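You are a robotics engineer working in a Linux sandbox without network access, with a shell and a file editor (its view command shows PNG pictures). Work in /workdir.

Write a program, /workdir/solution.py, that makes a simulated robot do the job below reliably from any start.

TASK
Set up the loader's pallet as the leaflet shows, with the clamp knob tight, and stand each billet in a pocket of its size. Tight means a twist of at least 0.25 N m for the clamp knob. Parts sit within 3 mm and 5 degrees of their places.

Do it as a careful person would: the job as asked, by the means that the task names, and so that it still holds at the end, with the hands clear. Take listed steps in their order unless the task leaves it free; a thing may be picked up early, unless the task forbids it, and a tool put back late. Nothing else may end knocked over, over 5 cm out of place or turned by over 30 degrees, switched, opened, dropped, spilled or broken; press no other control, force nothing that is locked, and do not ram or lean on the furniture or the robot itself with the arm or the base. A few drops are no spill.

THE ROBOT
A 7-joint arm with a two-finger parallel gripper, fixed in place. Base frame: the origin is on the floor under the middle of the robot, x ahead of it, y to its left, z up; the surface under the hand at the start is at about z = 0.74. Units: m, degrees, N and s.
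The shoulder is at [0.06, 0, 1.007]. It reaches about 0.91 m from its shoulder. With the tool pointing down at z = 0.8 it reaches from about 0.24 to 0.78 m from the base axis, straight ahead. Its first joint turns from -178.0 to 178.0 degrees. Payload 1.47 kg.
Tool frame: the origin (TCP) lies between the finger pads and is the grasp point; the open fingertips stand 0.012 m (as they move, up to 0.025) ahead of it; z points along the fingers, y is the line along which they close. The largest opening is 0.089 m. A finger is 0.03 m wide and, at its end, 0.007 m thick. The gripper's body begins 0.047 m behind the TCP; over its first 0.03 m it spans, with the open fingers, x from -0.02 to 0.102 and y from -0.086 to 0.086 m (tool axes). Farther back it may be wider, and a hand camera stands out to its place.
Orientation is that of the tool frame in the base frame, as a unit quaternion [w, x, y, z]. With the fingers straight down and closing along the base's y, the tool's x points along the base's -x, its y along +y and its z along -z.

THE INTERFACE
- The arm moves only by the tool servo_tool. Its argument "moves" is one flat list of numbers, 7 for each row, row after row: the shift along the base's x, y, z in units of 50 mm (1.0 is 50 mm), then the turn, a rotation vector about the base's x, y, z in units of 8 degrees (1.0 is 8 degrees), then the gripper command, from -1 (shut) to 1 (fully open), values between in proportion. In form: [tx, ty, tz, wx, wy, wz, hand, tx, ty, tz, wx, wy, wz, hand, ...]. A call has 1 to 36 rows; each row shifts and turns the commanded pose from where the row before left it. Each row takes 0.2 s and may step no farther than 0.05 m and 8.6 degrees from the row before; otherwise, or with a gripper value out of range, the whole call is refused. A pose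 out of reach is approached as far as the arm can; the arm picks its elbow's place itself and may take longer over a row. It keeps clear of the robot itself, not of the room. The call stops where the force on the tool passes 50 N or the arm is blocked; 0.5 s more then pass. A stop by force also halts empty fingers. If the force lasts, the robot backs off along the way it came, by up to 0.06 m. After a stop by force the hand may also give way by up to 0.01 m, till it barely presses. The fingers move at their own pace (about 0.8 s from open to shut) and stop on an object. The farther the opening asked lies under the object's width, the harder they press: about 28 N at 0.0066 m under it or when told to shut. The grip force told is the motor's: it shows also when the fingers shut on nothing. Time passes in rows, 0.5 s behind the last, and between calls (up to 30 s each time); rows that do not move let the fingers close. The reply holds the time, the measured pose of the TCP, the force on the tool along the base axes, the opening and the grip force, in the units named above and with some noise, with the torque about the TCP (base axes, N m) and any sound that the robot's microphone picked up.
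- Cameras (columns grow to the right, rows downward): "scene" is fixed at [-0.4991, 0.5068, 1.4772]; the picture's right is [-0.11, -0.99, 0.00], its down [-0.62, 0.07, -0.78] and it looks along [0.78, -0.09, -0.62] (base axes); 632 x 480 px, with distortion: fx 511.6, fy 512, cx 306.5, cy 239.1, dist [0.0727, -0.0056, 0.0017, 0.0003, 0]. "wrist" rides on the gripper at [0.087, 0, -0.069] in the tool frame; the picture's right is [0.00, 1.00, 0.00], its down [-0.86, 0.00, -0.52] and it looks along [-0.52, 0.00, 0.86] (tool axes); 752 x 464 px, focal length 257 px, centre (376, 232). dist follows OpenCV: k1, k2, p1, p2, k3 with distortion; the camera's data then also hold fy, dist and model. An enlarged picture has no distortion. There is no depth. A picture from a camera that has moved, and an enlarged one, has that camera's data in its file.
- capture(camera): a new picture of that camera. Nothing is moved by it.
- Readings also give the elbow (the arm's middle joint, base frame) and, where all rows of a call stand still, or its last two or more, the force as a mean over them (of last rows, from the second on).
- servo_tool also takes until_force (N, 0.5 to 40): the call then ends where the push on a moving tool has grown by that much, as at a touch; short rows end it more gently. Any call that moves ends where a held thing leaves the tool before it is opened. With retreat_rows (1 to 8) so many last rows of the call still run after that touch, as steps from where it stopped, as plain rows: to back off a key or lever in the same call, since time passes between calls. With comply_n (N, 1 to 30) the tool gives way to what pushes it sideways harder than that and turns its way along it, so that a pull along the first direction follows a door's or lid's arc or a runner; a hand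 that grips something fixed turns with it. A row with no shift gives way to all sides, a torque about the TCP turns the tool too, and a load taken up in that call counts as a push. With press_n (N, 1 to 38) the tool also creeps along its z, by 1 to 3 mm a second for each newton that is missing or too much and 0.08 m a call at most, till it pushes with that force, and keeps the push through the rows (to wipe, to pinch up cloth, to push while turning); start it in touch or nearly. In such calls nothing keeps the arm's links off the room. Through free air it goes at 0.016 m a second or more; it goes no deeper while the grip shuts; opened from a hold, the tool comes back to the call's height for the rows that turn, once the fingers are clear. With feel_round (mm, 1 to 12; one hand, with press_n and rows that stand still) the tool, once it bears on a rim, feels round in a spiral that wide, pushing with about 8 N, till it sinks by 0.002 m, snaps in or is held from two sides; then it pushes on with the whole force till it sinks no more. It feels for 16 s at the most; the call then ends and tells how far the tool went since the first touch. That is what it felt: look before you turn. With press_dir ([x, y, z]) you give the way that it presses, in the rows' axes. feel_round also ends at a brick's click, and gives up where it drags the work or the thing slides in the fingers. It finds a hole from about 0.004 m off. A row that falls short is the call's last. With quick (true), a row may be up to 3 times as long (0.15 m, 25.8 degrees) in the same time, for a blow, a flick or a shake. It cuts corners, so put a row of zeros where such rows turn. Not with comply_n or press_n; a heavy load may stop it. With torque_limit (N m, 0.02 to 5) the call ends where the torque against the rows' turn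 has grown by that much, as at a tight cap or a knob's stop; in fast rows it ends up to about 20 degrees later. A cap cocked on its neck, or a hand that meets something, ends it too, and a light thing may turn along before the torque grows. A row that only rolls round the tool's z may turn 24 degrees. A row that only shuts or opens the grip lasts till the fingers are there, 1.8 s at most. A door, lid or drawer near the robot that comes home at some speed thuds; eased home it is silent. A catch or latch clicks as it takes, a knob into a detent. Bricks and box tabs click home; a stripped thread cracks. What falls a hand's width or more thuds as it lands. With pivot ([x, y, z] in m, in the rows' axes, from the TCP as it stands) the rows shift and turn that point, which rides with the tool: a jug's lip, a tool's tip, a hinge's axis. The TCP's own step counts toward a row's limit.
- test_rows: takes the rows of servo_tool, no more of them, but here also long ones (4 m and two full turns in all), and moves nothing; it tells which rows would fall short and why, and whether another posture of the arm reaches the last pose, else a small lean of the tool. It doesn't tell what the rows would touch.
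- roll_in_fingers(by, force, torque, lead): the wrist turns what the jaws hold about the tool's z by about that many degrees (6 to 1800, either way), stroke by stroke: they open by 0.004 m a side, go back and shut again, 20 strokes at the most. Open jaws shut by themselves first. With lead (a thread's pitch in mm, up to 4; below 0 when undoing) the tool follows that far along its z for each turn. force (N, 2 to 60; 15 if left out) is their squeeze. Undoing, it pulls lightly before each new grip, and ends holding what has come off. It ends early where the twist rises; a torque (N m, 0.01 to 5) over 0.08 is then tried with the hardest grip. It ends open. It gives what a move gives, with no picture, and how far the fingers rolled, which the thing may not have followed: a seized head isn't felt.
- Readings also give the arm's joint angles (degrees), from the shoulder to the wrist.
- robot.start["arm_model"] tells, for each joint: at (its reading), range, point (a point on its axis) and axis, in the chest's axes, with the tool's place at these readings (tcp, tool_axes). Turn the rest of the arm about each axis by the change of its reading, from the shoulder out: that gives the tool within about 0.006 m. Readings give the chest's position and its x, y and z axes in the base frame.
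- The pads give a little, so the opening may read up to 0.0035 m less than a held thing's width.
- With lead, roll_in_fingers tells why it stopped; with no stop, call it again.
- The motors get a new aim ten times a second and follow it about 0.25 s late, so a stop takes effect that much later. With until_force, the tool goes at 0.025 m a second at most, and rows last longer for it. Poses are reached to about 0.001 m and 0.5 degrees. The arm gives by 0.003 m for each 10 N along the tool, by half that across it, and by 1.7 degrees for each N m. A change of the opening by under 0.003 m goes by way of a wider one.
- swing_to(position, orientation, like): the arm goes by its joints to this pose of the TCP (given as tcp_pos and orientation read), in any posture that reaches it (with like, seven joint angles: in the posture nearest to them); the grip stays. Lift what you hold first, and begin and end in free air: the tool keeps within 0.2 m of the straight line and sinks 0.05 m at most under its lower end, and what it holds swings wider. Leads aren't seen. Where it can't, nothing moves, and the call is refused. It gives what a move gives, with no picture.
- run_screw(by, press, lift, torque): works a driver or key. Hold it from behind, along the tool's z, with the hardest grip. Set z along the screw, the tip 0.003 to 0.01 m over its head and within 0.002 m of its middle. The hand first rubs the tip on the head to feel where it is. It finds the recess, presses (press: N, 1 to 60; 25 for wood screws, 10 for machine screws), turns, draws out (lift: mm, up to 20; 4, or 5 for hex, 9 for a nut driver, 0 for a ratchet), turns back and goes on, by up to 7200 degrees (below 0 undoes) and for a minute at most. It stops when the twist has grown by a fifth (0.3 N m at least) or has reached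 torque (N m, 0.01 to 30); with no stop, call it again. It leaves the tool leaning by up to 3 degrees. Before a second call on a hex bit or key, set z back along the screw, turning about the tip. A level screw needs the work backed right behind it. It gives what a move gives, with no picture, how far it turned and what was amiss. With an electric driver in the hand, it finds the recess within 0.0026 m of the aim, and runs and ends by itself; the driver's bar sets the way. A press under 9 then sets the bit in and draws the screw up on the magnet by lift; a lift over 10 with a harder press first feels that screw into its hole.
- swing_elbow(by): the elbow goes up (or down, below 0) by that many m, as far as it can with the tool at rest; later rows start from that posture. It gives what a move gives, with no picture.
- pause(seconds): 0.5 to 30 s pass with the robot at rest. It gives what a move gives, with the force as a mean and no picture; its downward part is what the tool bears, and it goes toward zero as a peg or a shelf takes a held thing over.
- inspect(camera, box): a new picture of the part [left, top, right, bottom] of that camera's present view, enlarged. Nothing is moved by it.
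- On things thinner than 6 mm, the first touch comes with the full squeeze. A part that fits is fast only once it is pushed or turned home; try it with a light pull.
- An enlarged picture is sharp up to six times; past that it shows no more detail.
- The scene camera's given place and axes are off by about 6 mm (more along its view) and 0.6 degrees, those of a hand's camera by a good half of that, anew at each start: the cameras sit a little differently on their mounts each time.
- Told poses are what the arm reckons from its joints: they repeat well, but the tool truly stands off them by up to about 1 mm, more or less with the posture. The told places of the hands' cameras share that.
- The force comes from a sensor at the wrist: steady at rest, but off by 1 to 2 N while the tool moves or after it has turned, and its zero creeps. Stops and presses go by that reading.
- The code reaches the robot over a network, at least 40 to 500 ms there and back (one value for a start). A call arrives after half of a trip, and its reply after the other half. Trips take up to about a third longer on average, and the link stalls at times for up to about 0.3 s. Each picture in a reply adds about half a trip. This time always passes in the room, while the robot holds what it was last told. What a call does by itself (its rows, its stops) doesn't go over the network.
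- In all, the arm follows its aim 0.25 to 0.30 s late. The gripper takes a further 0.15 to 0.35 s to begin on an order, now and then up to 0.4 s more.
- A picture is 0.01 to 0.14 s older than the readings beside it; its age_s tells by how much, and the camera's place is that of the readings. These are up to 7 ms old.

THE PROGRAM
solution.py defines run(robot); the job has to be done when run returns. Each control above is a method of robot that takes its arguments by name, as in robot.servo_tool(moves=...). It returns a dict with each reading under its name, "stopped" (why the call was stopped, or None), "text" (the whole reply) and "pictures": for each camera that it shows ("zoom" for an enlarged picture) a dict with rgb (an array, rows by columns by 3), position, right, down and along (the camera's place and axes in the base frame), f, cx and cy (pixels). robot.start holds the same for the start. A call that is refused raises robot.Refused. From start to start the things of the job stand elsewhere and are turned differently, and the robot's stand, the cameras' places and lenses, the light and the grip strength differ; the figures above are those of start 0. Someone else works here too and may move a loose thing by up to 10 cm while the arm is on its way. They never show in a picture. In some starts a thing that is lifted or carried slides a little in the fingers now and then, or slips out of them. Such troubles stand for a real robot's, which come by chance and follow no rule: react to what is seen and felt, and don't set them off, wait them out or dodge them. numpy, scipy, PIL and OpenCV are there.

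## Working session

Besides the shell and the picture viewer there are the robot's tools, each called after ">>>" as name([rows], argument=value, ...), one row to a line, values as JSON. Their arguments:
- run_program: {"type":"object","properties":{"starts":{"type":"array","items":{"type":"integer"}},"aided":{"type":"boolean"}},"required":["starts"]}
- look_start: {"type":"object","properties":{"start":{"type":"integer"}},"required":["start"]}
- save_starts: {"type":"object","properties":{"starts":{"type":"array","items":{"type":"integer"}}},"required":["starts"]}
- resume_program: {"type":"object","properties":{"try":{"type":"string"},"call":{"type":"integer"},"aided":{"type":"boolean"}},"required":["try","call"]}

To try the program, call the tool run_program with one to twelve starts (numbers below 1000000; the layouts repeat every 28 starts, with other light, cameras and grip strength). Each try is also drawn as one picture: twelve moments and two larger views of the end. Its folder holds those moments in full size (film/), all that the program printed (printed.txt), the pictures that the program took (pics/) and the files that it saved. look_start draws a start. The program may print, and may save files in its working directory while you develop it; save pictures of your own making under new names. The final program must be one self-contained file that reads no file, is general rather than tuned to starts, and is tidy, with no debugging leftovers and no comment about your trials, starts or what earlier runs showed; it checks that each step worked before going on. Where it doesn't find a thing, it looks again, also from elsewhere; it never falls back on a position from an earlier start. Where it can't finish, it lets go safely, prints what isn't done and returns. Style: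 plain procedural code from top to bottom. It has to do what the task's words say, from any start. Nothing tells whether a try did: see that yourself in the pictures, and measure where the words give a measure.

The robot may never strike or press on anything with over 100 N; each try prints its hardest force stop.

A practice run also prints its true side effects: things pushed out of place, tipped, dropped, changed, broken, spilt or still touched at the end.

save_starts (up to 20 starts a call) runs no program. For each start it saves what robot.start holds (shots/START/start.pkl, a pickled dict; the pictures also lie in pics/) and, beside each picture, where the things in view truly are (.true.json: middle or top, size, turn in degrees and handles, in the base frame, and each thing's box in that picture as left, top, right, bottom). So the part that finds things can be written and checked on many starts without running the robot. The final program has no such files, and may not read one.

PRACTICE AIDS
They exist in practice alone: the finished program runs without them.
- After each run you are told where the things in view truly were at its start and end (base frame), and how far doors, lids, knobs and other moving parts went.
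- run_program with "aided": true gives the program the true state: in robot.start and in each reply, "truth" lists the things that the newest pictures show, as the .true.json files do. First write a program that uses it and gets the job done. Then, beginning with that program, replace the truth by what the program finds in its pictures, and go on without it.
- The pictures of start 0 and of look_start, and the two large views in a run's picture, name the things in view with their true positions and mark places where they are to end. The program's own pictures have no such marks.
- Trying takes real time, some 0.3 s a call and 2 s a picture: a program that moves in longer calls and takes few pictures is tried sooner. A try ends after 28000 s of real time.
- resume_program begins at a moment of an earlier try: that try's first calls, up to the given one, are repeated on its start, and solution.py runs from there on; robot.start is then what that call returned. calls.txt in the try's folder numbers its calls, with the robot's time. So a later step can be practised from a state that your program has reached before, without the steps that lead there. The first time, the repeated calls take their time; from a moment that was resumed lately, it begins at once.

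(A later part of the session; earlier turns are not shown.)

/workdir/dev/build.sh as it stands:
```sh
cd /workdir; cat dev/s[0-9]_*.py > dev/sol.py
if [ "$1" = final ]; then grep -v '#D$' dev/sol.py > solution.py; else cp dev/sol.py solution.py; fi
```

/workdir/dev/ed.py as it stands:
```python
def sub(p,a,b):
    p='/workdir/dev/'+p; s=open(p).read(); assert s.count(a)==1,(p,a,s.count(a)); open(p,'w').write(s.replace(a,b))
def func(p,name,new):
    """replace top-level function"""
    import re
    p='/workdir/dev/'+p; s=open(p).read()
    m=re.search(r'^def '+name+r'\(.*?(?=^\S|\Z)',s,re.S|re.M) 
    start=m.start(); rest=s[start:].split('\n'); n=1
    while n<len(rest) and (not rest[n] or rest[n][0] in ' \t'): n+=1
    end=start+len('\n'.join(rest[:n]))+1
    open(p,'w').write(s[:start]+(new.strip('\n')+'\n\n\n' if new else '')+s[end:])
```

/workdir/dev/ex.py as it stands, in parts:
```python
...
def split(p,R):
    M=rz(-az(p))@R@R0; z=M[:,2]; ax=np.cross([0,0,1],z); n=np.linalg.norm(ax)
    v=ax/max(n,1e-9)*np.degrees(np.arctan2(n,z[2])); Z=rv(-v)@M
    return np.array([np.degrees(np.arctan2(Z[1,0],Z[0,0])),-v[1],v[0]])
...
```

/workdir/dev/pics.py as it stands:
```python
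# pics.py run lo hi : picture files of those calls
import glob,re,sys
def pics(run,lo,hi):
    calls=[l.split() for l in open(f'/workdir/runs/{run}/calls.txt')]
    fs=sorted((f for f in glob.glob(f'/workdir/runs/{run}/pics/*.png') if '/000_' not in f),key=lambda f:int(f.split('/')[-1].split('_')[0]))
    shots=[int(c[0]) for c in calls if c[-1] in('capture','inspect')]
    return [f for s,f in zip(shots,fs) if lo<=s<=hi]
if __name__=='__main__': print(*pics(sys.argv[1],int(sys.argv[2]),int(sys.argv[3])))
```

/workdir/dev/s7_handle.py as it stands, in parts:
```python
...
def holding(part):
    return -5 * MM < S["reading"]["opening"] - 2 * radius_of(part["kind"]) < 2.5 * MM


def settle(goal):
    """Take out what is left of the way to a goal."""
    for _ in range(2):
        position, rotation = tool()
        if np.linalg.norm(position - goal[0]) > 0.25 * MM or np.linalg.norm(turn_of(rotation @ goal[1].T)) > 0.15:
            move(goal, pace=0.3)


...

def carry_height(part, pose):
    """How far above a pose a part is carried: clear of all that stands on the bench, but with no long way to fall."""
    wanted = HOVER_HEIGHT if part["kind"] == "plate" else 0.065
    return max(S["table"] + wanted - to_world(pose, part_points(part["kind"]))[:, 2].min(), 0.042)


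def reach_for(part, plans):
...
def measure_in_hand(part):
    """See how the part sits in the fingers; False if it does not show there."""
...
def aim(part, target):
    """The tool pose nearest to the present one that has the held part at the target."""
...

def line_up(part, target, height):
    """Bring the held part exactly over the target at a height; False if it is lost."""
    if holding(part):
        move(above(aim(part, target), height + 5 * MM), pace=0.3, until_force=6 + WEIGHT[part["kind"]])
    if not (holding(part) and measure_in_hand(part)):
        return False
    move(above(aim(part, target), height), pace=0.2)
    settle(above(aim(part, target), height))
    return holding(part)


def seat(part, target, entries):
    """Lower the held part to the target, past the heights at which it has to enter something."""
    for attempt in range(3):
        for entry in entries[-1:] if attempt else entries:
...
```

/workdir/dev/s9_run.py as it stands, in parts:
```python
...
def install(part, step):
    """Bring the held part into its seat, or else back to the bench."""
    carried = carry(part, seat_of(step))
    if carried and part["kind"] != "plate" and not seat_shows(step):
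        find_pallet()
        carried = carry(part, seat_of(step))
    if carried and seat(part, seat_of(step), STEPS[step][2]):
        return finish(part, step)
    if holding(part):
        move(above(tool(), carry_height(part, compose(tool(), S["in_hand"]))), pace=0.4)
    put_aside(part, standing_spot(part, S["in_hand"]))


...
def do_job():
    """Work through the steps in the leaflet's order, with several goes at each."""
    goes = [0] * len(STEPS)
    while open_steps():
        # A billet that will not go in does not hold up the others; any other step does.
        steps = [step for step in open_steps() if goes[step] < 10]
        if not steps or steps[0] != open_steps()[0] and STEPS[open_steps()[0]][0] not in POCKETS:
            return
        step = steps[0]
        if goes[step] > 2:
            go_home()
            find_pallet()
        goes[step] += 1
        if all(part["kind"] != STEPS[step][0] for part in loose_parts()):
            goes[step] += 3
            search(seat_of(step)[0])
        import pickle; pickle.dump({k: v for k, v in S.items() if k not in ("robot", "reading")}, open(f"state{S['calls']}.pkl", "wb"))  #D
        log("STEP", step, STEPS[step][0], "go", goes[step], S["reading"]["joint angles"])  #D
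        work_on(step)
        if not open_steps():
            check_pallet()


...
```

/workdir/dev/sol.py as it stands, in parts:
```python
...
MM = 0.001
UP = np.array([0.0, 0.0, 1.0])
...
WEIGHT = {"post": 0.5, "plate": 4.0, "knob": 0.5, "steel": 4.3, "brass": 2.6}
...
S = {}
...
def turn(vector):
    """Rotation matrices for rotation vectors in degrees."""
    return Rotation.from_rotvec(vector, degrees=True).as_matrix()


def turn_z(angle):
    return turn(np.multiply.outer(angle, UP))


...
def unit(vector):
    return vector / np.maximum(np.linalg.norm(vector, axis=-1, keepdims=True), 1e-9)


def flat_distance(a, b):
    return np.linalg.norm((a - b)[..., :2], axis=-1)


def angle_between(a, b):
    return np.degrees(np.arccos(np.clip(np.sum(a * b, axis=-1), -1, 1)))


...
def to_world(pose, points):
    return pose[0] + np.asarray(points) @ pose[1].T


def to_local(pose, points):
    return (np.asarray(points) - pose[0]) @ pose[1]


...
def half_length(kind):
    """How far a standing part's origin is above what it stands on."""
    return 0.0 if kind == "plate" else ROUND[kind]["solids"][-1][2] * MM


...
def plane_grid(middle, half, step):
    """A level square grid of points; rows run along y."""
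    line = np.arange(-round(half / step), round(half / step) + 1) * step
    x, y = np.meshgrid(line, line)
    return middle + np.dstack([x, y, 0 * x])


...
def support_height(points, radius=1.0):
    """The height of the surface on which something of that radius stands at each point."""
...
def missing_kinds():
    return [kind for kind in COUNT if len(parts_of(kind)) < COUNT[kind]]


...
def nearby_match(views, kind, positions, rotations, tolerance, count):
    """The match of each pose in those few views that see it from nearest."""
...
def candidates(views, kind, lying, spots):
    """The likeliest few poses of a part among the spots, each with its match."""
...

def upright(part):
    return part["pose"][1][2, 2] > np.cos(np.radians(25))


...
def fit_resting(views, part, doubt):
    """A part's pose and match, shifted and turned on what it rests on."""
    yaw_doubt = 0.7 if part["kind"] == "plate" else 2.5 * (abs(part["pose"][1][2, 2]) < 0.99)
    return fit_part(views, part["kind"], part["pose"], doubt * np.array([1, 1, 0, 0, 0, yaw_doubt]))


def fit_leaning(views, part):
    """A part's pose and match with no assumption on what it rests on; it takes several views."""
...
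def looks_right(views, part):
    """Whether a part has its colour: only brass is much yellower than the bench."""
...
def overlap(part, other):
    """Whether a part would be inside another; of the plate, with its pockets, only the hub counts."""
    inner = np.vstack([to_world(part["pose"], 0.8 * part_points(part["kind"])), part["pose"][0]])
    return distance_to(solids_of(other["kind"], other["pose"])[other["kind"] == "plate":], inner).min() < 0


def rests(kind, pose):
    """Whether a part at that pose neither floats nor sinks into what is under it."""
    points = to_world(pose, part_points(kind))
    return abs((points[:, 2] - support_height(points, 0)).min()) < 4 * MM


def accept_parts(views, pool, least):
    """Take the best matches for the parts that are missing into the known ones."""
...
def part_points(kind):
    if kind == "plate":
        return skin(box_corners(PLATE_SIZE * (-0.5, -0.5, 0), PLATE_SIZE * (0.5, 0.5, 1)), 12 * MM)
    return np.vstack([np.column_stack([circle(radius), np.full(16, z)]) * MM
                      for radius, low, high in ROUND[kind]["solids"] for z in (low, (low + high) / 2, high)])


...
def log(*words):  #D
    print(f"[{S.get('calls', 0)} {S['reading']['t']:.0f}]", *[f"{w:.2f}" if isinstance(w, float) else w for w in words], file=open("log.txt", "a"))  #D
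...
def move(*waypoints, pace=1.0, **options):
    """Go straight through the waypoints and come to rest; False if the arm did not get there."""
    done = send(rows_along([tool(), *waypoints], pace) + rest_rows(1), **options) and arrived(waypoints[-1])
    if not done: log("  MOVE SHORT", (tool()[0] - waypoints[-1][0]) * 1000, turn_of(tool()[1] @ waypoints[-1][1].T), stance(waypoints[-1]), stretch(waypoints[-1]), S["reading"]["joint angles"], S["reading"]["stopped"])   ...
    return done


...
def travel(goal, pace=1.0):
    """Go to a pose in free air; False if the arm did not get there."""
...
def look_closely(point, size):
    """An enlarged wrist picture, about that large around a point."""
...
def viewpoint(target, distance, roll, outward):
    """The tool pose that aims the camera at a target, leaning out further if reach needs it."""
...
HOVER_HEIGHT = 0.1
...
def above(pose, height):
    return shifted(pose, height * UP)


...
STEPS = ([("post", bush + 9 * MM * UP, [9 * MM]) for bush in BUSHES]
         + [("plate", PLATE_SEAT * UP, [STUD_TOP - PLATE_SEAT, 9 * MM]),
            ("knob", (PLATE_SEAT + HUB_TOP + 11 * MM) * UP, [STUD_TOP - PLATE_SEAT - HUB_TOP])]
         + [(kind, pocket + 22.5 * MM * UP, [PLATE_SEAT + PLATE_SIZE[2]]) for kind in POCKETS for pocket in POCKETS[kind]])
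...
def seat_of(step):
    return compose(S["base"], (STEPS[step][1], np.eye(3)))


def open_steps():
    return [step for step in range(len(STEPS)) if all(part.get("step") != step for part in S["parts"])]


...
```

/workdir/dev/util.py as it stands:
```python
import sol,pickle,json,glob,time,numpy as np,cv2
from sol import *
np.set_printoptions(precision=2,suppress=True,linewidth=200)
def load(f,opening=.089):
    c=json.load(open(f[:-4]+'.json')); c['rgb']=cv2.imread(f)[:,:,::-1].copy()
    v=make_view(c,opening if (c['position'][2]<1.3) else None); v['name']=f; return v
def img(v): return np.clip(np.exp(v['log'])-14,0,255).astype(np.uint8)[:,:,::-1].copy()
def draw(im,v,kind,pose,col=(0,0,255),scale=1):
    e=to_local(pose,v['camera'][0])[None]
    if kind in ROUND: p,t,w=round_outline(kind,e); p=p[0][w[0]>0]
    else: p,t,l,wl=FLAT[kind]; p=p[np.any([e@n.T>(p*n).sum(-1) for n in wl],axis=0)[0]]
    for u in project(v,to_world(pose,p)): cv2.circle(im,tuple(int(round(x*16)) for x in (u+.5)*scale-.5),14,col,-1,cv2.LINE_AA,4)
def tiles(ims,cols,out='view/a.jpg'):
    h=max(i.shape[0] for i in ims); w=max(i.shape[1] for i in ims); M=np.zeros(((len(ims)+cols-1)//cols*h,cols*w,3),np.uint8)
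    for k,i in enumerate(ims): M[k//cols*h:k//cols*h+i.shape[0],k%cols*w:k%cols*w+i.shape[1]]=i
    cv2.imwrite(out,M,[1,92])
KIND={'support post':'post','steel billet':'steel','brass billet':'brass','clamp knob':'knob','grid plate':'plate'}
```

```bash
cd /workdir/dev; cat > e1.py <<'EOF'
from ed import *
sub('s3_parts.py','''def upright(part):''','''def leaning_candidate(views, kind, spots):
    """The likeliest pose of a part that leans: sought in the first view, at the depth that suits them all."""
    turns = np.vstack([turn_z(np.arange(0, 360, 15)) @ turn([0, tilt, 0])
                       for tilt in range(18, 180 if kind == "knob" else 90, 18)])
    positions, rotations = np.repeat(spots, len(turns), axis=0), np.tile(turns, (len(spots), 1, 1))
    positions[:, 2] = support_height(positions) + half_length(kind)
    keep = np.argsort(-nearby_match(views[:1], kind, positions, rotations, 2 * MM, 1))[:400]
    depths = np.arange(-21, 22, 3) * MM
    positions = np.vstack([positions[keep] + depth * unit(positions[keep] - views[0]["camera"][0]) for depth in depths])
    rotations = np.tile(rotations[keep], (len(depths), 1, 1))
    best = nearby_match(views, kind, positions, rotations, 2 * MM, 4).argmax()
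    return {"kind": kind, "pose": (positions[best], rotations[best])}


def upright(part):''')
func('s5_survey.py','examine','''
def close_finds(views, kind, spot):
    """What close views show of a kind of part round a spot: standing, lying, in a seat or leaning."""
    spots = plane_grid(spot, 0.036, 3 * MM).reshape(-1, 3)
    found = [part for lying in (False, True) for part in candidates(views, kind, lying, spots)
             if not any(overlap(part, other) for other in S["parts"])]
    found = sorted(found, key=lambda part: -part["match"])[:4]
    found += [{"kind": kind, "pose": above(seat_of(step), height * MM)} for step in open_steps()
              for height in (range(0, 10, 2) if kind == "knob" else [0])
              if STEPS[step][0] == kind and flat_distance(seat_of(step)[0], spot) < 0.04]
    for part in found:
        part["pose"], part["match"] = fit_resting(views, part, 2)
    best = max(found, key=lambda part: part["match"], default={"match": 0})
    if best["match"] < 0.62 and len(views) > 1:
        spots = plane_grid(spot, 0.036, 4 * MM).reshape(-1, 3)
        for part in [best] * bool(found) + [leaning_candidate(order, kind, spots) for order in (views, views[::-1])]:
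            pose, match = fit_leaning(views, part)
            if match > max(best["match"] + 0.1, 0.52) and rests(kind, pose):
                found.append({"kind": kind, "pose": pose, "match": match})
    return found


def examine(spot):
    """Look closely from two sides round a spot, and take in the missing parts that show there."""
    views = [look_closely(spot, 0.12) for roll in (-40, 40) if travel(viewpoint(spot, 0.2, roll, 0))]
    pool = [part for kind in missing_kinds() if views for part in close_finds(views, kind, spot)]
    accept_parts(views, pool, 0.45)
    log("examine", to_local(S["bench"], spot) * 1000, [(p["kind"], round(p["match"], 2), round(float(p["pose"][1][2, 2]), 1)) for p in pool], missing_kinds())  #D
''')
EOF
python e1.py; sh build.sh; cat > t11.py <<'EOF'
# replay the examine calls of runs offline
from util import *
from pics import pics
import sys,os,re
os.chdir('/tmp')
import sol
run=sys.argv[1]; lo,hi=int(sys.argv[2]),int(sys.argv[3])
states=sorted(int(re.findall(r'state(\d+)',f)[0]) for f in glob.glob(f'/workdir/runs/{run}/state*.pkl'))
real=sol.fit_leaning
def spy(v,p):
    r=real(v,p); print('      lean %.2f tilt %.0f'%(r[1],angle_between(r[0][1][:,2],UP)),to_local(S['bench'],r[0][0])*1000,rests(p['kind'],r[0])); return r
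sol.fit_leaning=spy
for l in open(f'/workdir/runs/{run}/log.txt'):
    m=re.match(r'\[(\d+) \d+\] examine \[(.*?)\] \[(.*)',l)
    if not m or not lo<=int(m[1])<=hi: continue
    c=int(m[1]); kinds=re.findall(r"\('(\w+)'",m[3]); 
    if not kinds: continue
    kind=kinds[0]
    S.update(pickle.load(open(f'/workdir/runs/{run}/state{min([s for s in states if s>=c] or [states[-1]])}.pkl','rb'))); S['reading']={'t':0}
    spot=to_world(S['bench'],np.array(m[2].split(),float)/1000)
    S['parts']=[p for p in S['parts'] if 'step' in p or p['kind']!=kind or flat_distance(p['pose'][0],spot)>.05 or (upright(p) and p['match']>.7)]
    fs=[f for f in pics(run,c-5,c) if 'zoom' in f][-2:]
    views=[load(f) for f in fs]; t=time.time()
    print(c,kind,m[2],'was',max(map(float,re.findall(r"', ([\d.]+)",m[3]))))
    found=close_finds(views,kind,spot); b=max(found,key=lambda p:p['match'])
    print('   -> %.2f tilt %.0f  %.1fs'%(b['match'],angle_between(b['pose'][1][:,2],UP),time.time()-t), looks_right(views,b))
EOF
nproc; (timeout 550 python t11.py 027_start8 330 420 > /tmp/o1 2>&1 &) ; timeout 550 python t11.py 027_start4 330 440 > /tmp/o2 2>&1; sleep 5; cat /tmp/o1 /tmp/o2
```

```text
2
337 brass -47.  -35.6  39.1 was 0.18
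      lean 0.72 tilt 52 [-46.26 -31.18  48.23] True
      lean 0.72 tilt 52 [-46.26 -31.19  48.22] True
      lean 0.72 tilt 52 [-46.25 -31.18  48.22] True
   -> 0.72 tilt 52  5.2s True
347 brass  -20. -272.   14. was 0.19
      lean 0.27 tilt 89 [ -12.15 -256.2     1.  ] False
      lean 0.24 tilt 29 [  17.43 -250.6    45.76] False
      lean 0.19 tilt 48 [ -21.49 -312.23   22.4 ] True
   -> 0.19 tilt 90  4.8s False
351 brass  -88. -104.   14. was 0.23
      lean 0.30 tilt 87 [ -97.06 -133.74   40.85] False
      lean 0.23 tilt 70 [ -68.69 -102.56   16.45] False
      lean 0.23 tilt 70 [ -63.44 -102.57   16.42] False
   -> 0.23 tilt 90  4.7s False
355 brass -48.  -32.   53.6 was 0.17
      lean 0.24 tilt 79 [-54.06 -25.07  53.38] True
      lean 0.74 tilt 52 [-46.24 -30.96  48.74] True
      lean 0.74 tilt 52 [-46.24 -30.95  48.77] True
   -> 0.74 tilt 52  4.3s True
377 brass -64.  -24.   53.6 was 0.2
      lean 0.24 tilt 69 [-90.98 -34.98  40.5 ] False
      lean 0.72 tilt 52 [-46.18 -31.12  48.54] True
      lean 0.72 tilt 52 [-46.19 -31.11  48.52] True
   -> 0.72 tilt 52  4.6s True
381 brass -20.  -28.   53.6 was 0.17
      lean 0.75 tilt 52 [-46.37 -31.01  48.6 ] True
      lean 0.75 tilt 52 [-46.38 -30.98  48.6 ] True
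      lean 0.75 tilt 52 [-46.38 -30.99  48.58] True
   -> 0.75 tilt 52  4.2s True
385 brass -176. -236.   14. was 0.16
      lean 0.23 tilt 88 [-186.08 -256.16   -1.8 ] False
      lean 0.22 tilt 90 [-120.63 -248.38    4.66] False
      lean 0.21 tilt 62 [-198.99 -259.74   -0.83] False
   -> 0.16 tilt 90  4.3s False
389 brass  -80. -100.   14. was 0.24
      lean 0.29 tilt 74 [ -97.26 -133.35   39.41] False
      lean 0.25 tilt 67 [ -63.82 -101.53   17.15] False
      lean 0.25 tilt 67 [ -63.97 -101.15   18.02] True
   -> 0.24 tilt 90  3.6s False
393 brass -268. -248.   14. was 0.14
      lean 0.19 tilt 74 [-209.87 -249.49    7.78] False
      lean 0.28 tilt 33 [-217.78 -231.1    42.48] False
      lean 0.21 tilt 84 [-243.39 -261.12   46.38] False
   -> 0.14 tilt 90  3.6s False
398 brass -44.  -56.   53.6 was 0.21
      lean 0.77 tilt 52 [-46.52 -31.12  48.16] True
      lean 0.77 tilt 52 [-46.52 -31.12  48.16] True
      lean 0.77 tilt 52 [-46.5  -31.13  48.15] True
   -> 0.77 tilt 52  3.4s True
406 brass 644.   0.  14. was 0.15
      lean 0.25 tilt 83 [670.89  15.37   1.57] False
      lean 0.31 tilt 84 [674.47  -3.86  -5.4 ] False
      lean 0.31 tilt 84 [674.45  -3.89  -5.48] False
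   -> 0.15 tilt 90  3.4s False
410 brass   20. -280.   14. was 0.24
      lean 0.26 tilt 90 [  30.26 -256.3    13.89] True
      lean 0.23 tilt 12 [  61.24 -249.23   43.08] False
      lean 0.20 tilt 65 [   7.8  -307.86   -0.  ] False
   -> 0.24 tilt 90  3.4s False
414 brass 700.  -8.  14. was 0.19
      lean 0.22 tilt 60 [707.83  46.26   0.8 ] False
      lean 0.28 tilt 79 [692.66  52.81   4.47] False
      lean 0.29 tilt 60 [710.56  39.29  12.8 ] False
   -> 0.19 tilt 90  3.6s False
341 brass -47.77 -34.92  39.1  was 0.73
      lean 0.73 tilt 53 [-52.65 -35.77  47.22] True
      lean 0.73 tilt 53 [-52.66 -35.78  47.23] True
      lean 0.73 tilt 53 [-52.65 -35.77  47.22] True
   -> 0.73 tilt 53  5.3s True
366 brass -160. -244.   14. was 0.16
      lean 0.23 tilt 49 [-111.22 -251.06   38.57] False
      lean 0.24 tilt 57 [-109.63 -243.71   22.39] True
      lean 0.22 tilt 90 [-169.1  -247.31    6.25] False
   -> 0.16 tilt 0  4.8s False
370 brass  -88. -244.   14. was 0.2
      lean 0.28 tilt 89 [ -35.12 -248.66    2.64] False
      lean 0.31 tilt 24 [ -40.74 -240.31   57.65] False
      lean 0.25 tilt 67 [ -40.16 -253.98    9.2 ] False
   -> 0.20 tilt 90  4.6s False
374 brass -124. -244.   14. was 0.16
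      lean 0.26 tilt 86 [ -72.84 -248.77    2.17] False
      lean 0.24 tilt 66 [ -75.06 -257.33    1.5 ] False
      lean 0.24 tilt 66 [ -75.05 -257.34    1.49] False
   -> 0.16 tilt 90  4.3s False
396 brass -84.  -28.   53.6 was 0.2
      lean 0.70 tilt 41 [-54.06 -42.02  50.14] True
      lean 0.70 tilt 41 [-54.08 -42.03  50.13] True
      lean 0.70 tilt 41 [-54.07 -42.01  50.17] True
   -> 0.70 tilt 41  4.6s True
400 brass  676. -104.   14. was 0.16
      lean 0.26 tilt 89 [664.29 -49.19  -1.29] False
      lean 0.26 tilt 87 [664.3  -37.14  -0.85] False
      lean 0.22 tilt 66 [698.54 -68.3   35.23] False
   -> 0.16 tilt 90  4.3s False
404 brass  636. -208.   14. was 0.2
      lean 0.30 tilt 90 [ 626.69 -218.77   -3.66] False
      lean 0.32 tilt 89 [ 627.98 -224.75  -15.51] False
      lean 0.27 tilt 82 [ 664.85 -202.59   -2.28] False
   -> 0.20 tilt 90  4.4s False
408 brass 656. -32.  14. was 0.23
      lean 0.25 tilt 57 [667.   -21.03  19.08] False
      lean 0.25 tilt 57 [667.48 -20.67  18.5 ] False
      lean 0.25 tilt 57 [667.04 -20.92  18.89] False
   -> 0.23 tilt 90  3.9s False
412 brass 644.  16.  14. was 0.18
      lean 0.23 tilt 64 [675.22  37.74  -2.57] False
      lean 0.23 tilt 64 [675.22  37.7   -2.55] False
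      lean 0.23 tilt 64 [675.23  37.75  -2.61] False
   -> 0.18 tilt 90  3.7s False
416 brass -44.  -28.   53.6 was 0.18
      lean 0.24 tilt 16 [-69.45 -18.93  66.06] True
      lean 0.70 tilt 41 [-54.16 -42.25  49.77] True
      lean 0.70 tilt 41 [-54.16 -42.27  49.76] True
   -> 0.70 tilt 41  3.5s True
420 brass 696. -36.  14. was 0.17
      lean 0.23 tilt 89 [641.68 -21.12  12.2 ] True
      lean 0.38 tilt 75 [ 685.27 -103.5    61.58] False
      lean 0.19 tilt 82 [682.45 -35.68  25.51] False
   -> 0.17 tilt 90  3.6s False
424 brass 640. -92.  14. was 0.17
      lean 0.21 tilt 87 [685.98 -92.6   16.66] True
      lean 0.22 tilt 75 [674.44 -87.81  -8.76] False
      lean 0.19 tilt 85 [679.17 -77.32  35.54] False
   -> 0.17 tilt 90  3.5s False
428 brass -60.  -60.   53.6 was 0.22
      lean 0.45 tilt 56 [ -63.87 -110.33   -5.44] False
      lean 0.74 tilt 41 [-54.02 -42.15  49.8 ] True
      lean 0.74 tilt 41 [-54.01 -42.17  49.78] True
   -> 0.74 tilt 41  3.5s True
432 brass   24. -152.   14. was 0.23
      lean 0.27 tilt 90 [ -15.8  -148.02   21.01] False
      lean 0.32 tilt 88 [ -14.74 -151.25   10.69] False
      lean 0.24 tilt 62 [ -16.21 -150.18   13.83] False
   -> 0.23 tilt 90  3.2s False
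```

```bash
cd /workdir/dev; cat > e1.py <<'EOF'
from ed import *
func('s7_handle.py','line_up','''
def line_up(part, target, height):
    """Bring the held part exactly over the target at a height; False if it is lost or something is in the way."""
    touch = 6 + WEIGHT[part["kind"]]
    if holding(part):
        move(above(aim(part, target), height + 5 * MM), pace=0.3, until_force=touch)
    if not (holding(part) and measure_in_hand(part)):
        return False
    goal = above(aim(part, target), height)
    if not move(goal, pace=0.2, until_force=touch):
        return False
    settle(goal)
    return holding(part)
''')
func('s7_handle.py','carry_height','''
def carry_height(part, pose):
    """How far above a pose a part is carried: with no long way to fall, but clear of all that may be on the bench."""
    wanted = HOVER_HEIGHT if part["kind"] == "plate" or missing_kinds() else 0.065
    return max(S["table"] + wanted - to_world(pose, part_points(part["kind"]))[:, 2].min(), 0.042)
''')
sub('s9_run.py','''        step = steps[0]
''','''        step = min((step for step in steps if STEPS[step][0] == STEPS[steps[0]][0]), key=lambda step: goes[step])
''')
EOF
python e1.py; sh build.sh; sed -n '/^def do_job/,/^def withdraw/p' s9_run.py; grep -h "MOVE SHORT" ../runs/0{18,19,20}_*/log.txt | grep -v "left the tool" | cut -c1-230 | head -20
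```

```text
def do_job():
    """Work through the steps in the leaflet's order, with several goes at each."""
    goes = [0] * len(STEPS)
    while open_steps():
        # A billet that will not go in does not hold up the others; any other step does.
        steps = [step for step in open_steps() if goes[step] < 10]
        if not steps or steps[0] != open_steps()[0] and STEPS[open_steps()[0]][0] not in POCKETS:
            return
        step = min((step for step in steps if STEPS[step][0] == STEPS[steps[0]][0]), key=lambda step: goes[step])
        if goes[step] > 2:
            go_home()
            find_pallet()
        goes[step] += 1
        if all(part["kind"] != STEPS[step][0] for part in loose_parts()):
            goes[step] += 3
            search(seat_of(step)[0])
        import pickle; pickle.dump({k: v for k, v in S.items() if k not in ("robot", "reading")}, open(f"state{S['calls']}.pkl", "wb"))  #D
        log("STEP", step, STEPS[step][0], "go", goes[step], S["reading"]["joint angles"])  #D
        work_on(step)
        if not open_steps():
            check_pallet()


def withdraw():
[390 788]   MOVE SHORT [ 0.2  0.1 -3.8] [0. 0. 0.] [-53.07   0.82   0.31] 0.52 [58.9, 29.0, -23.9, 96.7, 14.0, 56.5, 44.1] None
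[172 475]   MOVE SHORT [0.14 0.32 6.47] [ 0.09 -0.21  0.03] [-4.94 -0.    0.  ] 0.28 [51.3, -3.6, -1.4, 153.2, -0.4, 30.2, 5.3] stopped in row 14: the force on the tool changed by as much as was asked; the commanded pose now lies 
[48 107]   MOVE SHORT [ 0.8  0.1 -4.3] [-0.    0.    0.41] [ 6.79 -0.33 -0.34] 0.53 [58.0, 31.7, 12.0, 92.5, -7.8, 57.0, -2.4] None
[48 99]   MOVE SHORT [-1.5 -3.1 -5.7] [-0.67  0.02  0.67] [-8.62 -0.09  0.07] 0.53 [60.8, 31.0, 8.5, 93.2, -5.5, 56.9, 11.5] None
[49 97]   MOVE SHORT [-4.2 -2.  -5.5] [-0.55  0.17  1.14] [ 1.55 -0.55 -0.18] 0.56 [64.6, 35.9, 10.3, 85.5, -7.2, 60.4, 2.0] None
```

```bash
cd /workdir; grep -B3 -A3 "MOVE SHORT.*None" runs/0{18,19,20}_*/log.txt | cut -c1-200 | head -40
```

```text
runs/018_start10/log.txt-[385 762]   hanging [-0.2 -0.1 -4.4] [ 0.87  0.74 27.16] short 0.00
runs/018_start10/log.txt-[386 765]   lowered [-0.03  0.34 20.16] [ 0.2  0.2 -4.5] [-0.04  0.02 -0.01]
runs/018_start10/log.txt-[387 784]   felt [-1.13 -1.56 -0.44]
runs/018_start10/log.txt:[390 788]   MOVE SHORT [ 0.2  0.1 -3.8] [0. 0. 0.] [-53.07   0.82   0.31] 0.52 [58.9, 29.0, -23.9, 96.7, 14.0, 56.5, 44.1] None
runs/018_start10/log.txt-[391 788]   check steel 0.76 [-1.52 -1.74 -1.07] 0.16
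runs/018_start10/log.txt-[391 788] STEP 9 brass go 1 [58.9, 29.0, -23.9, 96.7, 14.0, 56.5, 44.1]
runs/018_start10/log.txt-[391 788] plans brass 8 2.13 [-5.97 -0.    0.  ] 14.00 [ 0.    0.   28.67]
--
runs/020_start44/log.txt-[43 81]   hanging [-0.2  0.  -0.3] [-0.06 -0.21 13.37] short 0.00
runs/020_start44/log.txt-[44 84]   lowered [ 0.14 -0.31  5.87] [-0.6  0.   0.1] [-0.06 -0.06  0.01]
runs/020_start44/log.txt-[45 102]   felt [-0.06 -0.01 -0.93]
runs/020_start44/log.txt:[48 107]   MOVE SHORT [ 0.8  0.1 -4.3] [-0.    0.    0.41] [ 6.79 -0.33 -0.34] 0.53 [58.0, 31.7, 12.0, 92.5, -7.8, 57.0, -2.4] None
runs/020_start44/log.txt-[49 107]   check post 0.73 [0.31 0.65 0.66] 0.82
runs/020_start44/log.txt-[49 107] STEP 1 post go 1 [58.0, 31.7, 12.0, 92.5, -7.8, 57.0, -2.4]
runs/020_start44/log.txt-[49 107] plans post 8 2.11 [-2.85 -0.    0.  ] 14.00 [ 0.  0. 19.]
--
runs/020_start47/log.txt-[43 75]   hanging [ 0.1  0.  -0.5] [ 0.81  0.92 11.84] short 0.00
runs/020_start47/log.txt-[44 77]   lowered [0.21 0.62 6.14] [-0.4 -0.4 -0.6] [-0.01 -0.02 -0.01]
runs/020_start47/log.txt-[45 95]   felt [ 0.01 -0.68 -0.76]
runs/020_start47/log.txt:[48 99]   MOVE SHORT [-1.5 -3.1 -5.7] [-0.67  0.02  0.67] [-8.62 -0.09  0.07] 0.53 [60.8, 31.0, 8.5, 93.2, -5.5, 56.9, 11.5] None
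runs/020_start47/log.txt-[49 99]   check post 0.75 [0.79 0.44 0.53] 1.90
runs/020_start47/log.txt-[49 99] STEP 1 post go 1 [60.8, 31.0, 8.5, 93.2, -5.5, 56.9, 11.5]
runs/020_start47/log.txt-[49 99] plans post 8 2.10 [ 1.18 -0.    0.  ] 14.00 [ 0.  0. 19.]
--
runs/020_start48/log.txt-[44 73]   hanging [ 0.1  0.  -0.5] [-0.1   1.21 12.8 ] short 0.00
runs/020_start48/log.txt-[45 75]   lowered [-0.4   0.41  6.2 ] [-0.1 -0.1 -0.4] [-0.01  0.    0.  ]
runs/020_start48/log.txt-[46 93]   felt [-0.9  -0.19 -0.6 ]
runs/020_start48/log.txt:[49 97]   MOVE SHORT [-4.2 -2.  -5.5] [-0.55  0.17  1.14] [ 1.55 -0.55 -0.18] 0.56 [64.6, 35.9, 10.3, 85.5, -7.2, 60.4, 2.0] None
runs/020_start48/log.txt-[50 97]   check post 0.74 [-0.27  0.56 -0.11] 1.30
runs/020_start48/log.txt-[50 97] STEP 1 post go 1 [64.6, 35.9, 10.3, 85.5, -7.2, 60.4, 2.0]
runs/020_start48/log.txt-[50 97] plans post 8 2.08 [-0.95 -0.    0.  ] 14.00 [ 0.  0. 19.]
```

```bash
cd /workdir/dev; sed -i 's#^RESUME = .*#RESUME = "/workdir/runs/027_start8/state313.pkl"  \#D#; s#^DROPS = .*#DROPS = {"brass": [0.97, 0.97, 0.9]}  \#D#' s9_run.py; sh build.sh; tail -2 s9_run.py
```

```text
DROPS = {"brass": [0.97, 0.97, 0.9]}  #D
RESUME = "/workdir/runs/027_start8/state313.pkl"  #D
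```

>>> resume_program(try="027_start8", call=313, aided=true)

```text
start 8: the program ran to its end; ended at 1164 s after 310 calls; force stops 0; side effects: none; picture: runs/028_start8/film.png
truly, at the start (base frame, m): support post middle [0.355, 0.229, 0.758], turned 177.0 degrees; support post middle [0.371, 0.313, 0.758], turned 67.0 degrees; support post middle [0.386, 0.263, 0.758], turned 76.0 degrees; grid plate middle [0.114, 0.762, 0.752], turned 61.0 degrees; steel billet middle [0.496, 0.291, 0.762], turned 160.0 degrees; steel billet middle [0.451, 0.127, 0.762], turned -70.0 degrees; steel billet middle [0.588, 0.38, 0.762], turned -105.0 degrees; steel billet middle [0.593, 0.231, 0.762], turned 166.0 degrees; brass billet middle [0.787, 0.41, 0.762], turned -9.0 degrees; brass billet middle [0.304, 0.354, 0.762], turned 177.0 degrees; brass billet middle [0.296, 0.276, 0.762], turned 151.0 degrees; brass billet middle [0.49, 0.547, 0.762], turned 114.0 degrees; clamp knob middle [0.132, 0.537, 0.751], turned -145.0 degrees
truly, at the end (base frame, m): support post middle [0.417, 0.361, 0.765], turned 177.0 degrees; support post middle [0.252, 0.589, 0.765], turned 93.0 degrees; support post middle [0.481, 0.425, 0.765], turned 77.0 degrees; grid plate middle [0.351, 0.491, 0.786], turned -45.0 degrees; steel billet middle [0.409, 0.481, 0.778], turned 160.0 degrees; steel billet middle [0.447, 0.441, 0.778], turned 20.0 degrees; steel billet middle [0.341, 0.548, 0.778], turned -78.0 degrees; steel billet middle [0.301, 0.588, 0.778], turned -119.0 degrees; brass billet middle [0.359, 0.431, 0.778], turned 21.0 degrees; brass billet middle [0.292, 0.5, 0.778], turned 157.0 degrees; brass billet middle [0.253, 0.539, 0.778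], turned 154.0 degrees; brass billet middle [0.399, 0.393, 0.778], turned 99.0 degrees; clamp knob middle [0.35, 0.491, 0.81], turned 166.0 degrees; pallet base middle [0.35, 0.491, 0.777], turned -45.0 degrees; leaflet middle [0.604, 0.66, 0.873], turned -51.0 degrees
[]
```

```bash
cd /workdir; grep -v "pallet\|HOME\|hanging\|plans brass [1-9]" runs/028_start8/log.txt | cut -c1-170 | head -90
```

```text
[313 610] STEP 9 brass go 1 [35.8, 28.0, 15.7, 95.5, -8.9, 57.7, -50.3]
[317 614]   seen brass 0.89 [-0.02 -0.24  0.  ]
[320 620]   seen brass 0.84 [-0.04 -0.01  0.  ]
[323 624]   shut 30.00 25.30 [ 0.7 -0.2  0.4]
[329 633] DROPPED
[329 633] LOST brass 0.00 [0.29 0.49 0.89]
[337 644] examine [-47.  -35.6  39.1] [('brass', 0.25, 0.0), ('brass', 0.2, 0.0), ('brass', 0.15, 1.0), ('brass', 0.17, 0.0), ('brass', 0.12, 1.0), ('brass', 0.77, 0.5), 
[337 644] STEP 10 brass go 1 [44.1, 24.4, 25.3, 101.9, -12.1, 56.2, -30.9]
[340 652]   seen brass 0.92 [0.94 0.94 0.  ]
[343 657]   seen brass 0.81 [-0.33 -0.27  0.  ]
[346 661]   shut 29.70 25.80 [ 0.2  0.5 -0.1]
[352 670] DROPPED
[352 670] LOST brass 0.00 [0.36 0.43 0.89]
[360 682] examine [ 49.  -35.6  39.1] [('brass', 0.56, 1.0), ('brass', 0.17, 0.0), ('brass', 0.22, 0.0), ('brass', 0.19, 0.0), ('brass', 0.56, 1.0)] []
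[360 682] STEP 11 brass go 1 [30.4, 20.3, 28.6, 108.3, -11.5, 54.4, -31.0]
[364 690]   seen brass 0.73 [-0.05 -0.26  0.  ]
[367 695]   seen brass 0.66 [0.25 0.48 0.  ]
[370 699]   shut 30.00 25.10 [0.2 0.8 0.1]
[376 709] DROPPED
[376 709] LOST brass 0.00 [0.26 0.53 0.89]
[384 722] examine [-102.   -35.6   39.1] [('brass', 0.19, 1.0), ('brass', 0.17, 1.0), ('brass', 0.17, 0.0), ('brass', 0.18, 0.0), ('brass', 0.13, 1.0), ('brass', 0.69, 0.
[385 728]   elbow [54.8, 27.8, 19.9, 95.7, -10.8, 58.4, -31.8]
[395 740] examine [ -56. -264.   14.] [('brass', 0.23, 0.0), ('brass', 0.2, 0.0), ('brass', 0.2, 0.0), ('brass', 0.18, 0.0)] ['brass']
[399 752] examine [  52. -224.   14.] [('brass', 0.14, 0.0), ('brass', 0.13, 0.0), ('brass', 0.15, 0.0), ('brass', 0.09, 0.0)] ['brass']
[403 762] examine [ -88. -236.   14.] [('brass', 0.1, 0.0), ('brass', 0.1, 0.0), ('brass', 0.09, 0.0), ('brass', 0.14, 0.0)] ['brass']
[403 762] parts brass0.79 brass0.75 brass0.77 missing ['brass']
[425 799] examine [-168. -232.   14.] [('brass', 0.13, 0.0), ('brass', 0.12, 0.0), ('brass', 0.12, 0.0), ('brass', 0.11, 1.0)] ['brass']
[429 810] examine [-80. -96.  14.] [('brass', 0.24, 0.0), ('brass', 0.17, 0.0), ('brass', 0.11, 0.0), ('brass', 0.08, 0.0)] ['brass']
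[433 821] examine [-268. -248.   14.] [('brass', 0.12, 0.0), ('brass', 0.1, 0.0), ('brass', 0.13, 0.0), ('brass', 0.1, 0.0)] ['brass']
[437 833] examine [  40. -224.   14.] [('brass', 0.16, 0.0), ('brass', 0.1, 0.0), ('brass', 0.11, 0.0), ('brass', 0.13, 0.0)] ['brass']
[441 847] examine [700. -52.  14.] [('brass', 0.2, 0.0), ('brass', 0.18, 0.0), ('brass', 0.11, 0.0), ('brass', 0.14, 0.0)] ['brass']
[445 858] examine [484. 320.  14.] [('brass', 0.21, 0.0), ('brass', 0.22, 0.0), ('brass', 0.2, 0.0), ('brass', 0.16, 1.0)] ['brass']
[449 869] examine [652.  52.  14.] [('brass', 0.21, 0.0), ('brass', 0.15, 0.0), ('brass', 0.12, 1.0), ('brass', 0.15, 1.0)] ['brass']
[453 880] examine [656. -52.  14.] [('brass', 0.15, 0.0), ('brass', 0.12, 0.0), ('brass', 0.2, 0.0), ('brass', 0.19, 0.0)] ['brass']
[457 892] examine [696.  20.  14.] [('brass', 0.18, 0.0), ('brass', 0.13, 1.0), ('brass', 0.1, 0.0), ('brass', 0.14, 0.0)] ['brass']
[461 903] examine [644.   0.  14.] [('brass', 0.15, 0.0), ('brass', 0.16, 0.0), ('brass', 0.14, 0.0), ('brass', 0.12, 0.0)] ['brass']
[461 903] parts brass0.79 brass0.75 brass0.77 missing ['brass']
[461 903] STEP 12 brass go 1 [6.2, 53.4, -4.9, 58.8, 4.9, 56.3, -41.3]
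[464 913]   seen brass 0.92 [ 0.15 -0.11  0.  ]
[467 919]   seen brass 0.83 [-0.02 -0.38  0.  ]
[470 923]   shut 29.70 25.20 [-0.3 -0.3  0.1]
[477 932]   in hand 0.80 [ 0.24 -0.35  0.03] [-0.   -0.15 -0.  ]
[481 942]   lowered gently [ 0.39 -0.1  -0.83] [ 0.  -0.2 -2.2] [ 0.   -0.01  0.01]
[485 946]   check brass 0.78 [-0.55  0.15 -0.76] 1.44
[485 946] STEP 9 brass go 2 [45.5, 14.6, 3.7, 114.1, -0.5, 51.1, -10.4]
[485 946] ASIDE brass [ 180.  -150.    22.5] [0. 0. 1.]
[488 951]   seen brass 0.45 [-1.82 -3.32  0.  ]
[493 960] examine [-53.25 -30.58  50.41] [('brass', 0.24, 0.0), ('brass', 0.23, 0.0), ('brass', 0.17, 1.0), ('brass', 0.17, 0.0), ('brass', 0.14, 1.0), ('brass', 0.65, 0.
[494 966] STEP 10 brass go 2 [53.7, 23.8, 15.1, 99.0, -7.3, 58.3, -34.3]
[497 973]   seen brass 0.91 [-0.42  0.02  0.  ]
[500 979]   seen brass 0.86 [0.16 0.26 0.  ]
[503 983]   shut 29.70 24.70 [ 0.3 -0.1  0.1]
[510 994]   in hand 0.87 [-0.58  0.37 -0.31] [-0.   -1.48  0.  ]
[514 1004]   lowered gently [ 0.15 -0.58 -0.82] [ 0.1 -0.2 -2.2] [-0.01  0.02  0.02]
[518 1008]   check brass 0.93 [-0.03 -0.09 -0.22] 0.57
[518 1008] STEP 11 brass go 2 [5.5, 6.7, 54.0, 146.5, 25.8, -8.5, -29.5]
[518 1008] ASIDE brass [-210.  -150.    22.5] [0. 0. 1.]
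[522 1013]   seen brass 0.88 [ 0.29 -0.39  0.  ]
[525 1018]   seen brass 0.86 [ 0.27 -0.1   0.  ]
[528 1023]   shut 29.10 24.90 [ 0.  -0.1  0.2]
[534 1032]   in hand 0.82 [-0.84  0.08  0.33] [-0.   -0.22 -0.  ]
[538 1037]   lowered gently [0.01 0.33 0.68] [ 0.   0.  -2.6] [0.01 0.   0.  ]
[541 1041] STEP 9 brass go 3 [53.8, 23.2, 36.3, 108.3, -17.3, 53.6, 8.5]
[541 1041] ASIDE brass [ 180.  -150.    22.5] [0. 0. 1.]
[544 1046]   seen brass 0.86 [-0.   -0.09  0.  ]
[547 1051]   seen brass 0.78 [0.36 0.23 0.  ]
[550 1056]   shut 29.70 25.20 [0.2 0.5 0. ]
[556 1066]   in hand 0.87 [0.24 0.14 0.01] [ 0.   -0.11 -0.  ]
[560 1071]   lowered gently [0.68 0.68 0.09] [ 0.2  0.1 -2.5] [-0.07  0.04  0.01]
[563 1075] STEP 11 brass go 3 [24.3, -14.5, 10.3, 157.7, 67.1, 24.7, -98.9]
[566 1079]   seen brass 0.88 [-0.12 -0.15  0.  ]
[569 1084]   seen brass 0.89 [ 0.27 -0.02  0.  ]
[571 1088]   shut 29.10 25.20 [0.  0.2 0.1]
[578 1095]   in hand 0.77 [-0.03 -0.2  -0.5 ] [-0.   -0.18  0.  ]
[582 1105]   lowered gently [ 0.17  0.02 -0.17] [-0.1  0.  -2.1] [-0.01 -0.01  0.01]
[586 1109]   check brass 0.70 [0.32 1.35 0.83] 0.57
[594 1121] STEP 9 brass go 4 [51.6, 7.8, 0.6, 107.5, 2.3, 50.0, 41.6]
[597 1127]   seen brass 0.93 [0.45 0.67 0.  ]
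[600 1132]   seen brass 0.86 [-0.06  0.02  0.  ]
[603 1136]   shut 29.70 24.90 [-0.3  0.1  0.2]
[610 1144]   in hand 0.81 [ 0.65 -0.1  -0.54] [-0. -0.  0.]
[614 1154]   lowered gently [-0.04  0.2  -0.79] [-0.2 -0.2 -2.1] [ 0.01 -0.01  0.02]
[618 1158]   check brass 0.66 [-0.02 -0.33 -0.53] 1.03
[621 1161]   final brass 0.46
[621 1161]   final steel 0.63
[621 1161]   final steel 0.58
[621 1161]   final steel 0.63
[621 1161]   final brass 0.57
[621 1161]   final knob 0.81
[621 1161]   final steel 0.62
```

```bash
cd /workdir/dev; sed -i 's#^RESUME = .*#RESUME = None  \#D#; s#^DROPS = .*#DROPS = {}  \#D#' s9_run.py; sh build.sh final; mkdir -p bak028; cp s?_*.py bak028/; cd ..; python -m pyflakes solution.py 2>&1 | head; python - <<'EOF'
import ast,re
src=open('/workdir/solution.py').read(); t=ast.parse(src)
names=[n.name for n in t.body if isinstance(n,ast.FunctionDef)]+[x.id for n in t.body if isinstance(n,ast.Assign) for x in n.targets if isinstance(x,ast.Name)]
print('unused',[n for n in names if len(re.findall(r'\b'+n+r'\b',src))<2])
print(len(src.split('\n')),'lines; >120:',sum(len(l)>120 for l in src.split('\n')))
EOF
grep -nE "\] \* \(|\] \* bool|else \[\]|\[:[a-z\"\[]+.* == |\* \(not|\] \* [a-z]" solution.py | cut -c1-170; awk 'length>120{print FILENAME":"FNR": "$0}' dev/s?_*.py | grep -v "#D$" | cut -c1-190
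```

```text
python3.13: No module named pyflakes
unused ['wrap']
1833 lines; >120: 11
192:    return np.where(depth > 0.005, view["centre"] + view["f"] * local[..., :2] / np.maximum(depth, 0.005), -1e4)
305:        rows += [(radius, height, 2 * np.pi * radius / count, 0)] * count
318:    nearest = -(points[..., :2] * ray[..., :2]).sum(-1) / ((ray[..., :2] ** 2).sum(-1) + 1e-9)
323:        inside = points[..., :2] + np.clip(nearest, first, last)[..., None] * ray[..., :2]
343:    pixels = view["centre"] + view["f"] * plane
345:    match = (field[..., 0] * (dv * dv - du * du) - field[..., 1] * 2 * du * dv) / squared
376:        mixer = 1.35 * sizes[:, None] * directions / np.sqrt(len(best))
498:        for kind in POCKETS if size is PLATE_SIZE else []:
523:    lines += [(S["holder"], FLAT["holder"])] * (S["holder"] is not None)
538:    edges = view["edges"] * left[..., None]
662:        warmth += list((sample(view["log"], pixels[seen]) @ (1, 0, -1))) if seen.any() else []
869:    return [[0.0] * 6 + [2 * S["grip"] / MAX_OPENING - 1]] * count
937:            way = [over[0]] + [middle] * (inward > 0) + [over[1], goal]
987:    middle = np.clip((picture["cx"], picture["cy"]) + local[:2] * scale, half, (width, height) - half)
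1087:        for part in [best] * bool(found) + [leaning_candidate(order, kind, spots) for order in (views, views[::-1])]:
1114:    S["parts"] += [best] * ("pose" in best)
1123:    for spot in suspect_spots(views, patience) if views and missing_kinds() else []:
1196:        pitches = np.r_[[0] * (not steep), pitches, -pitches] + 180 * (max(tilts) > 120 and kind == "knob")
1206:            cost += 0.1 * WEIGHT[kind] * abs(line[touching].mean()) * (max(tilts) > 60)
1241:    own = solids_of(kind, part["pose"])[:kind == "plate"]
1405:    gone = neighbours_gone(part) + [part] * (not still_there(part, 2.5))
1438:    S["in_hand"] = position * (1, 0, 1), turn(shortest_turn(rotation[:, 2], unit(rotation[:, 2] * (1, 0, 1)))) @ rotation
1488:    if send([[0, 0, -step / 0.05, 0, 0, 0, -1]] * count + rest_rows(1), until_force=force + WEIGHT[part["kind"]]):
1542:    for goal in plan_setting(part, target)[:8] if holding(part) else []:
1674:    view = look_closely(seat_of(step)[0] * (1, 1, 0) + known[0][2] * UP, 0.06 if STEPS[step][0] == "post" else 0.12)
1763:        plans = plan_grasps(part, target) if upright(part) else []
1789:    goes = [0] * len(STEPS)
dev/s3_parts.py:87:         positions[..., 2] = np.max([support_height(positions, radius * MM) + np.where(rotations[:, 2, 2] > 0, -low, high) * MM
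dev/s3_parts.py:163:     for spread in ((8, 8, 10, 6, 4, 4), (2, 2, 2, 1, 1, 1)) if flat else ((5, 5, 5, 14, 14, 0), (1.5, 1.5, 1.5, 4, 4, 0)):
dev/s3_parts.py:196:         on_fitting = flat_distance(to_world(S["base"], np.vstack([BUSHES, np.zeros(3)])), part["pose"][0]).min() < 10 * MM
dev/s4_motion.py:152:             if np.linalg.norm(leg[:, :3], axis=1).max() <= 0.98 * pace and np.linalg.norm(leg[:, 3:6], axis=1).max() <= 1.05:
dev/s4_motion.py:192:         poses += between(poses[-1], end, np.linspace(0, 1, 2 + int(np.abs(stance(end) - stance(poses[-1])).max() / 45))[1:])
dev/s6_plan.py:29:             pitches, np.arange(-12, 13, 1.5 if steep else 3), np.arange(low + 1, high, 1 if high < 12 and steep else 2))]
dev/s6_plan.py:64:         costs[usable] = (0.6 * np.maximum(8.5 - room / MM, 0) + 0.005 * np.abs(roll) + 0.04 * np.maximum(outward - 35, 0)
dev/s7_handle.py:121:     S["in_hand"] = position * (1, 0, 1), turn(shortest_turn(rotation[:, 2], unit(rotation[:, 2] * (1, 0, 1)))) @ rotation
dev/s9_run.py:7:          + [(kind, pocket + 22.5 * MM * UP, [PLATE_SEAT + PLATE_SIZE[2]]) for kind in POCKETS for pocket in POCKETS[kind]])
dev/s9_run.py:8: NAMES = {"post": "support post", "plate": "grid plate", "knob": "clamp knob", "steel": "steel billet", "brass": "brass billet"}
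dev/s9_run.py:83:                 gap_between(other, {"kind": kind, "pose": above(seat_of(step), height)}) < 2 * MM for height in heights):
```

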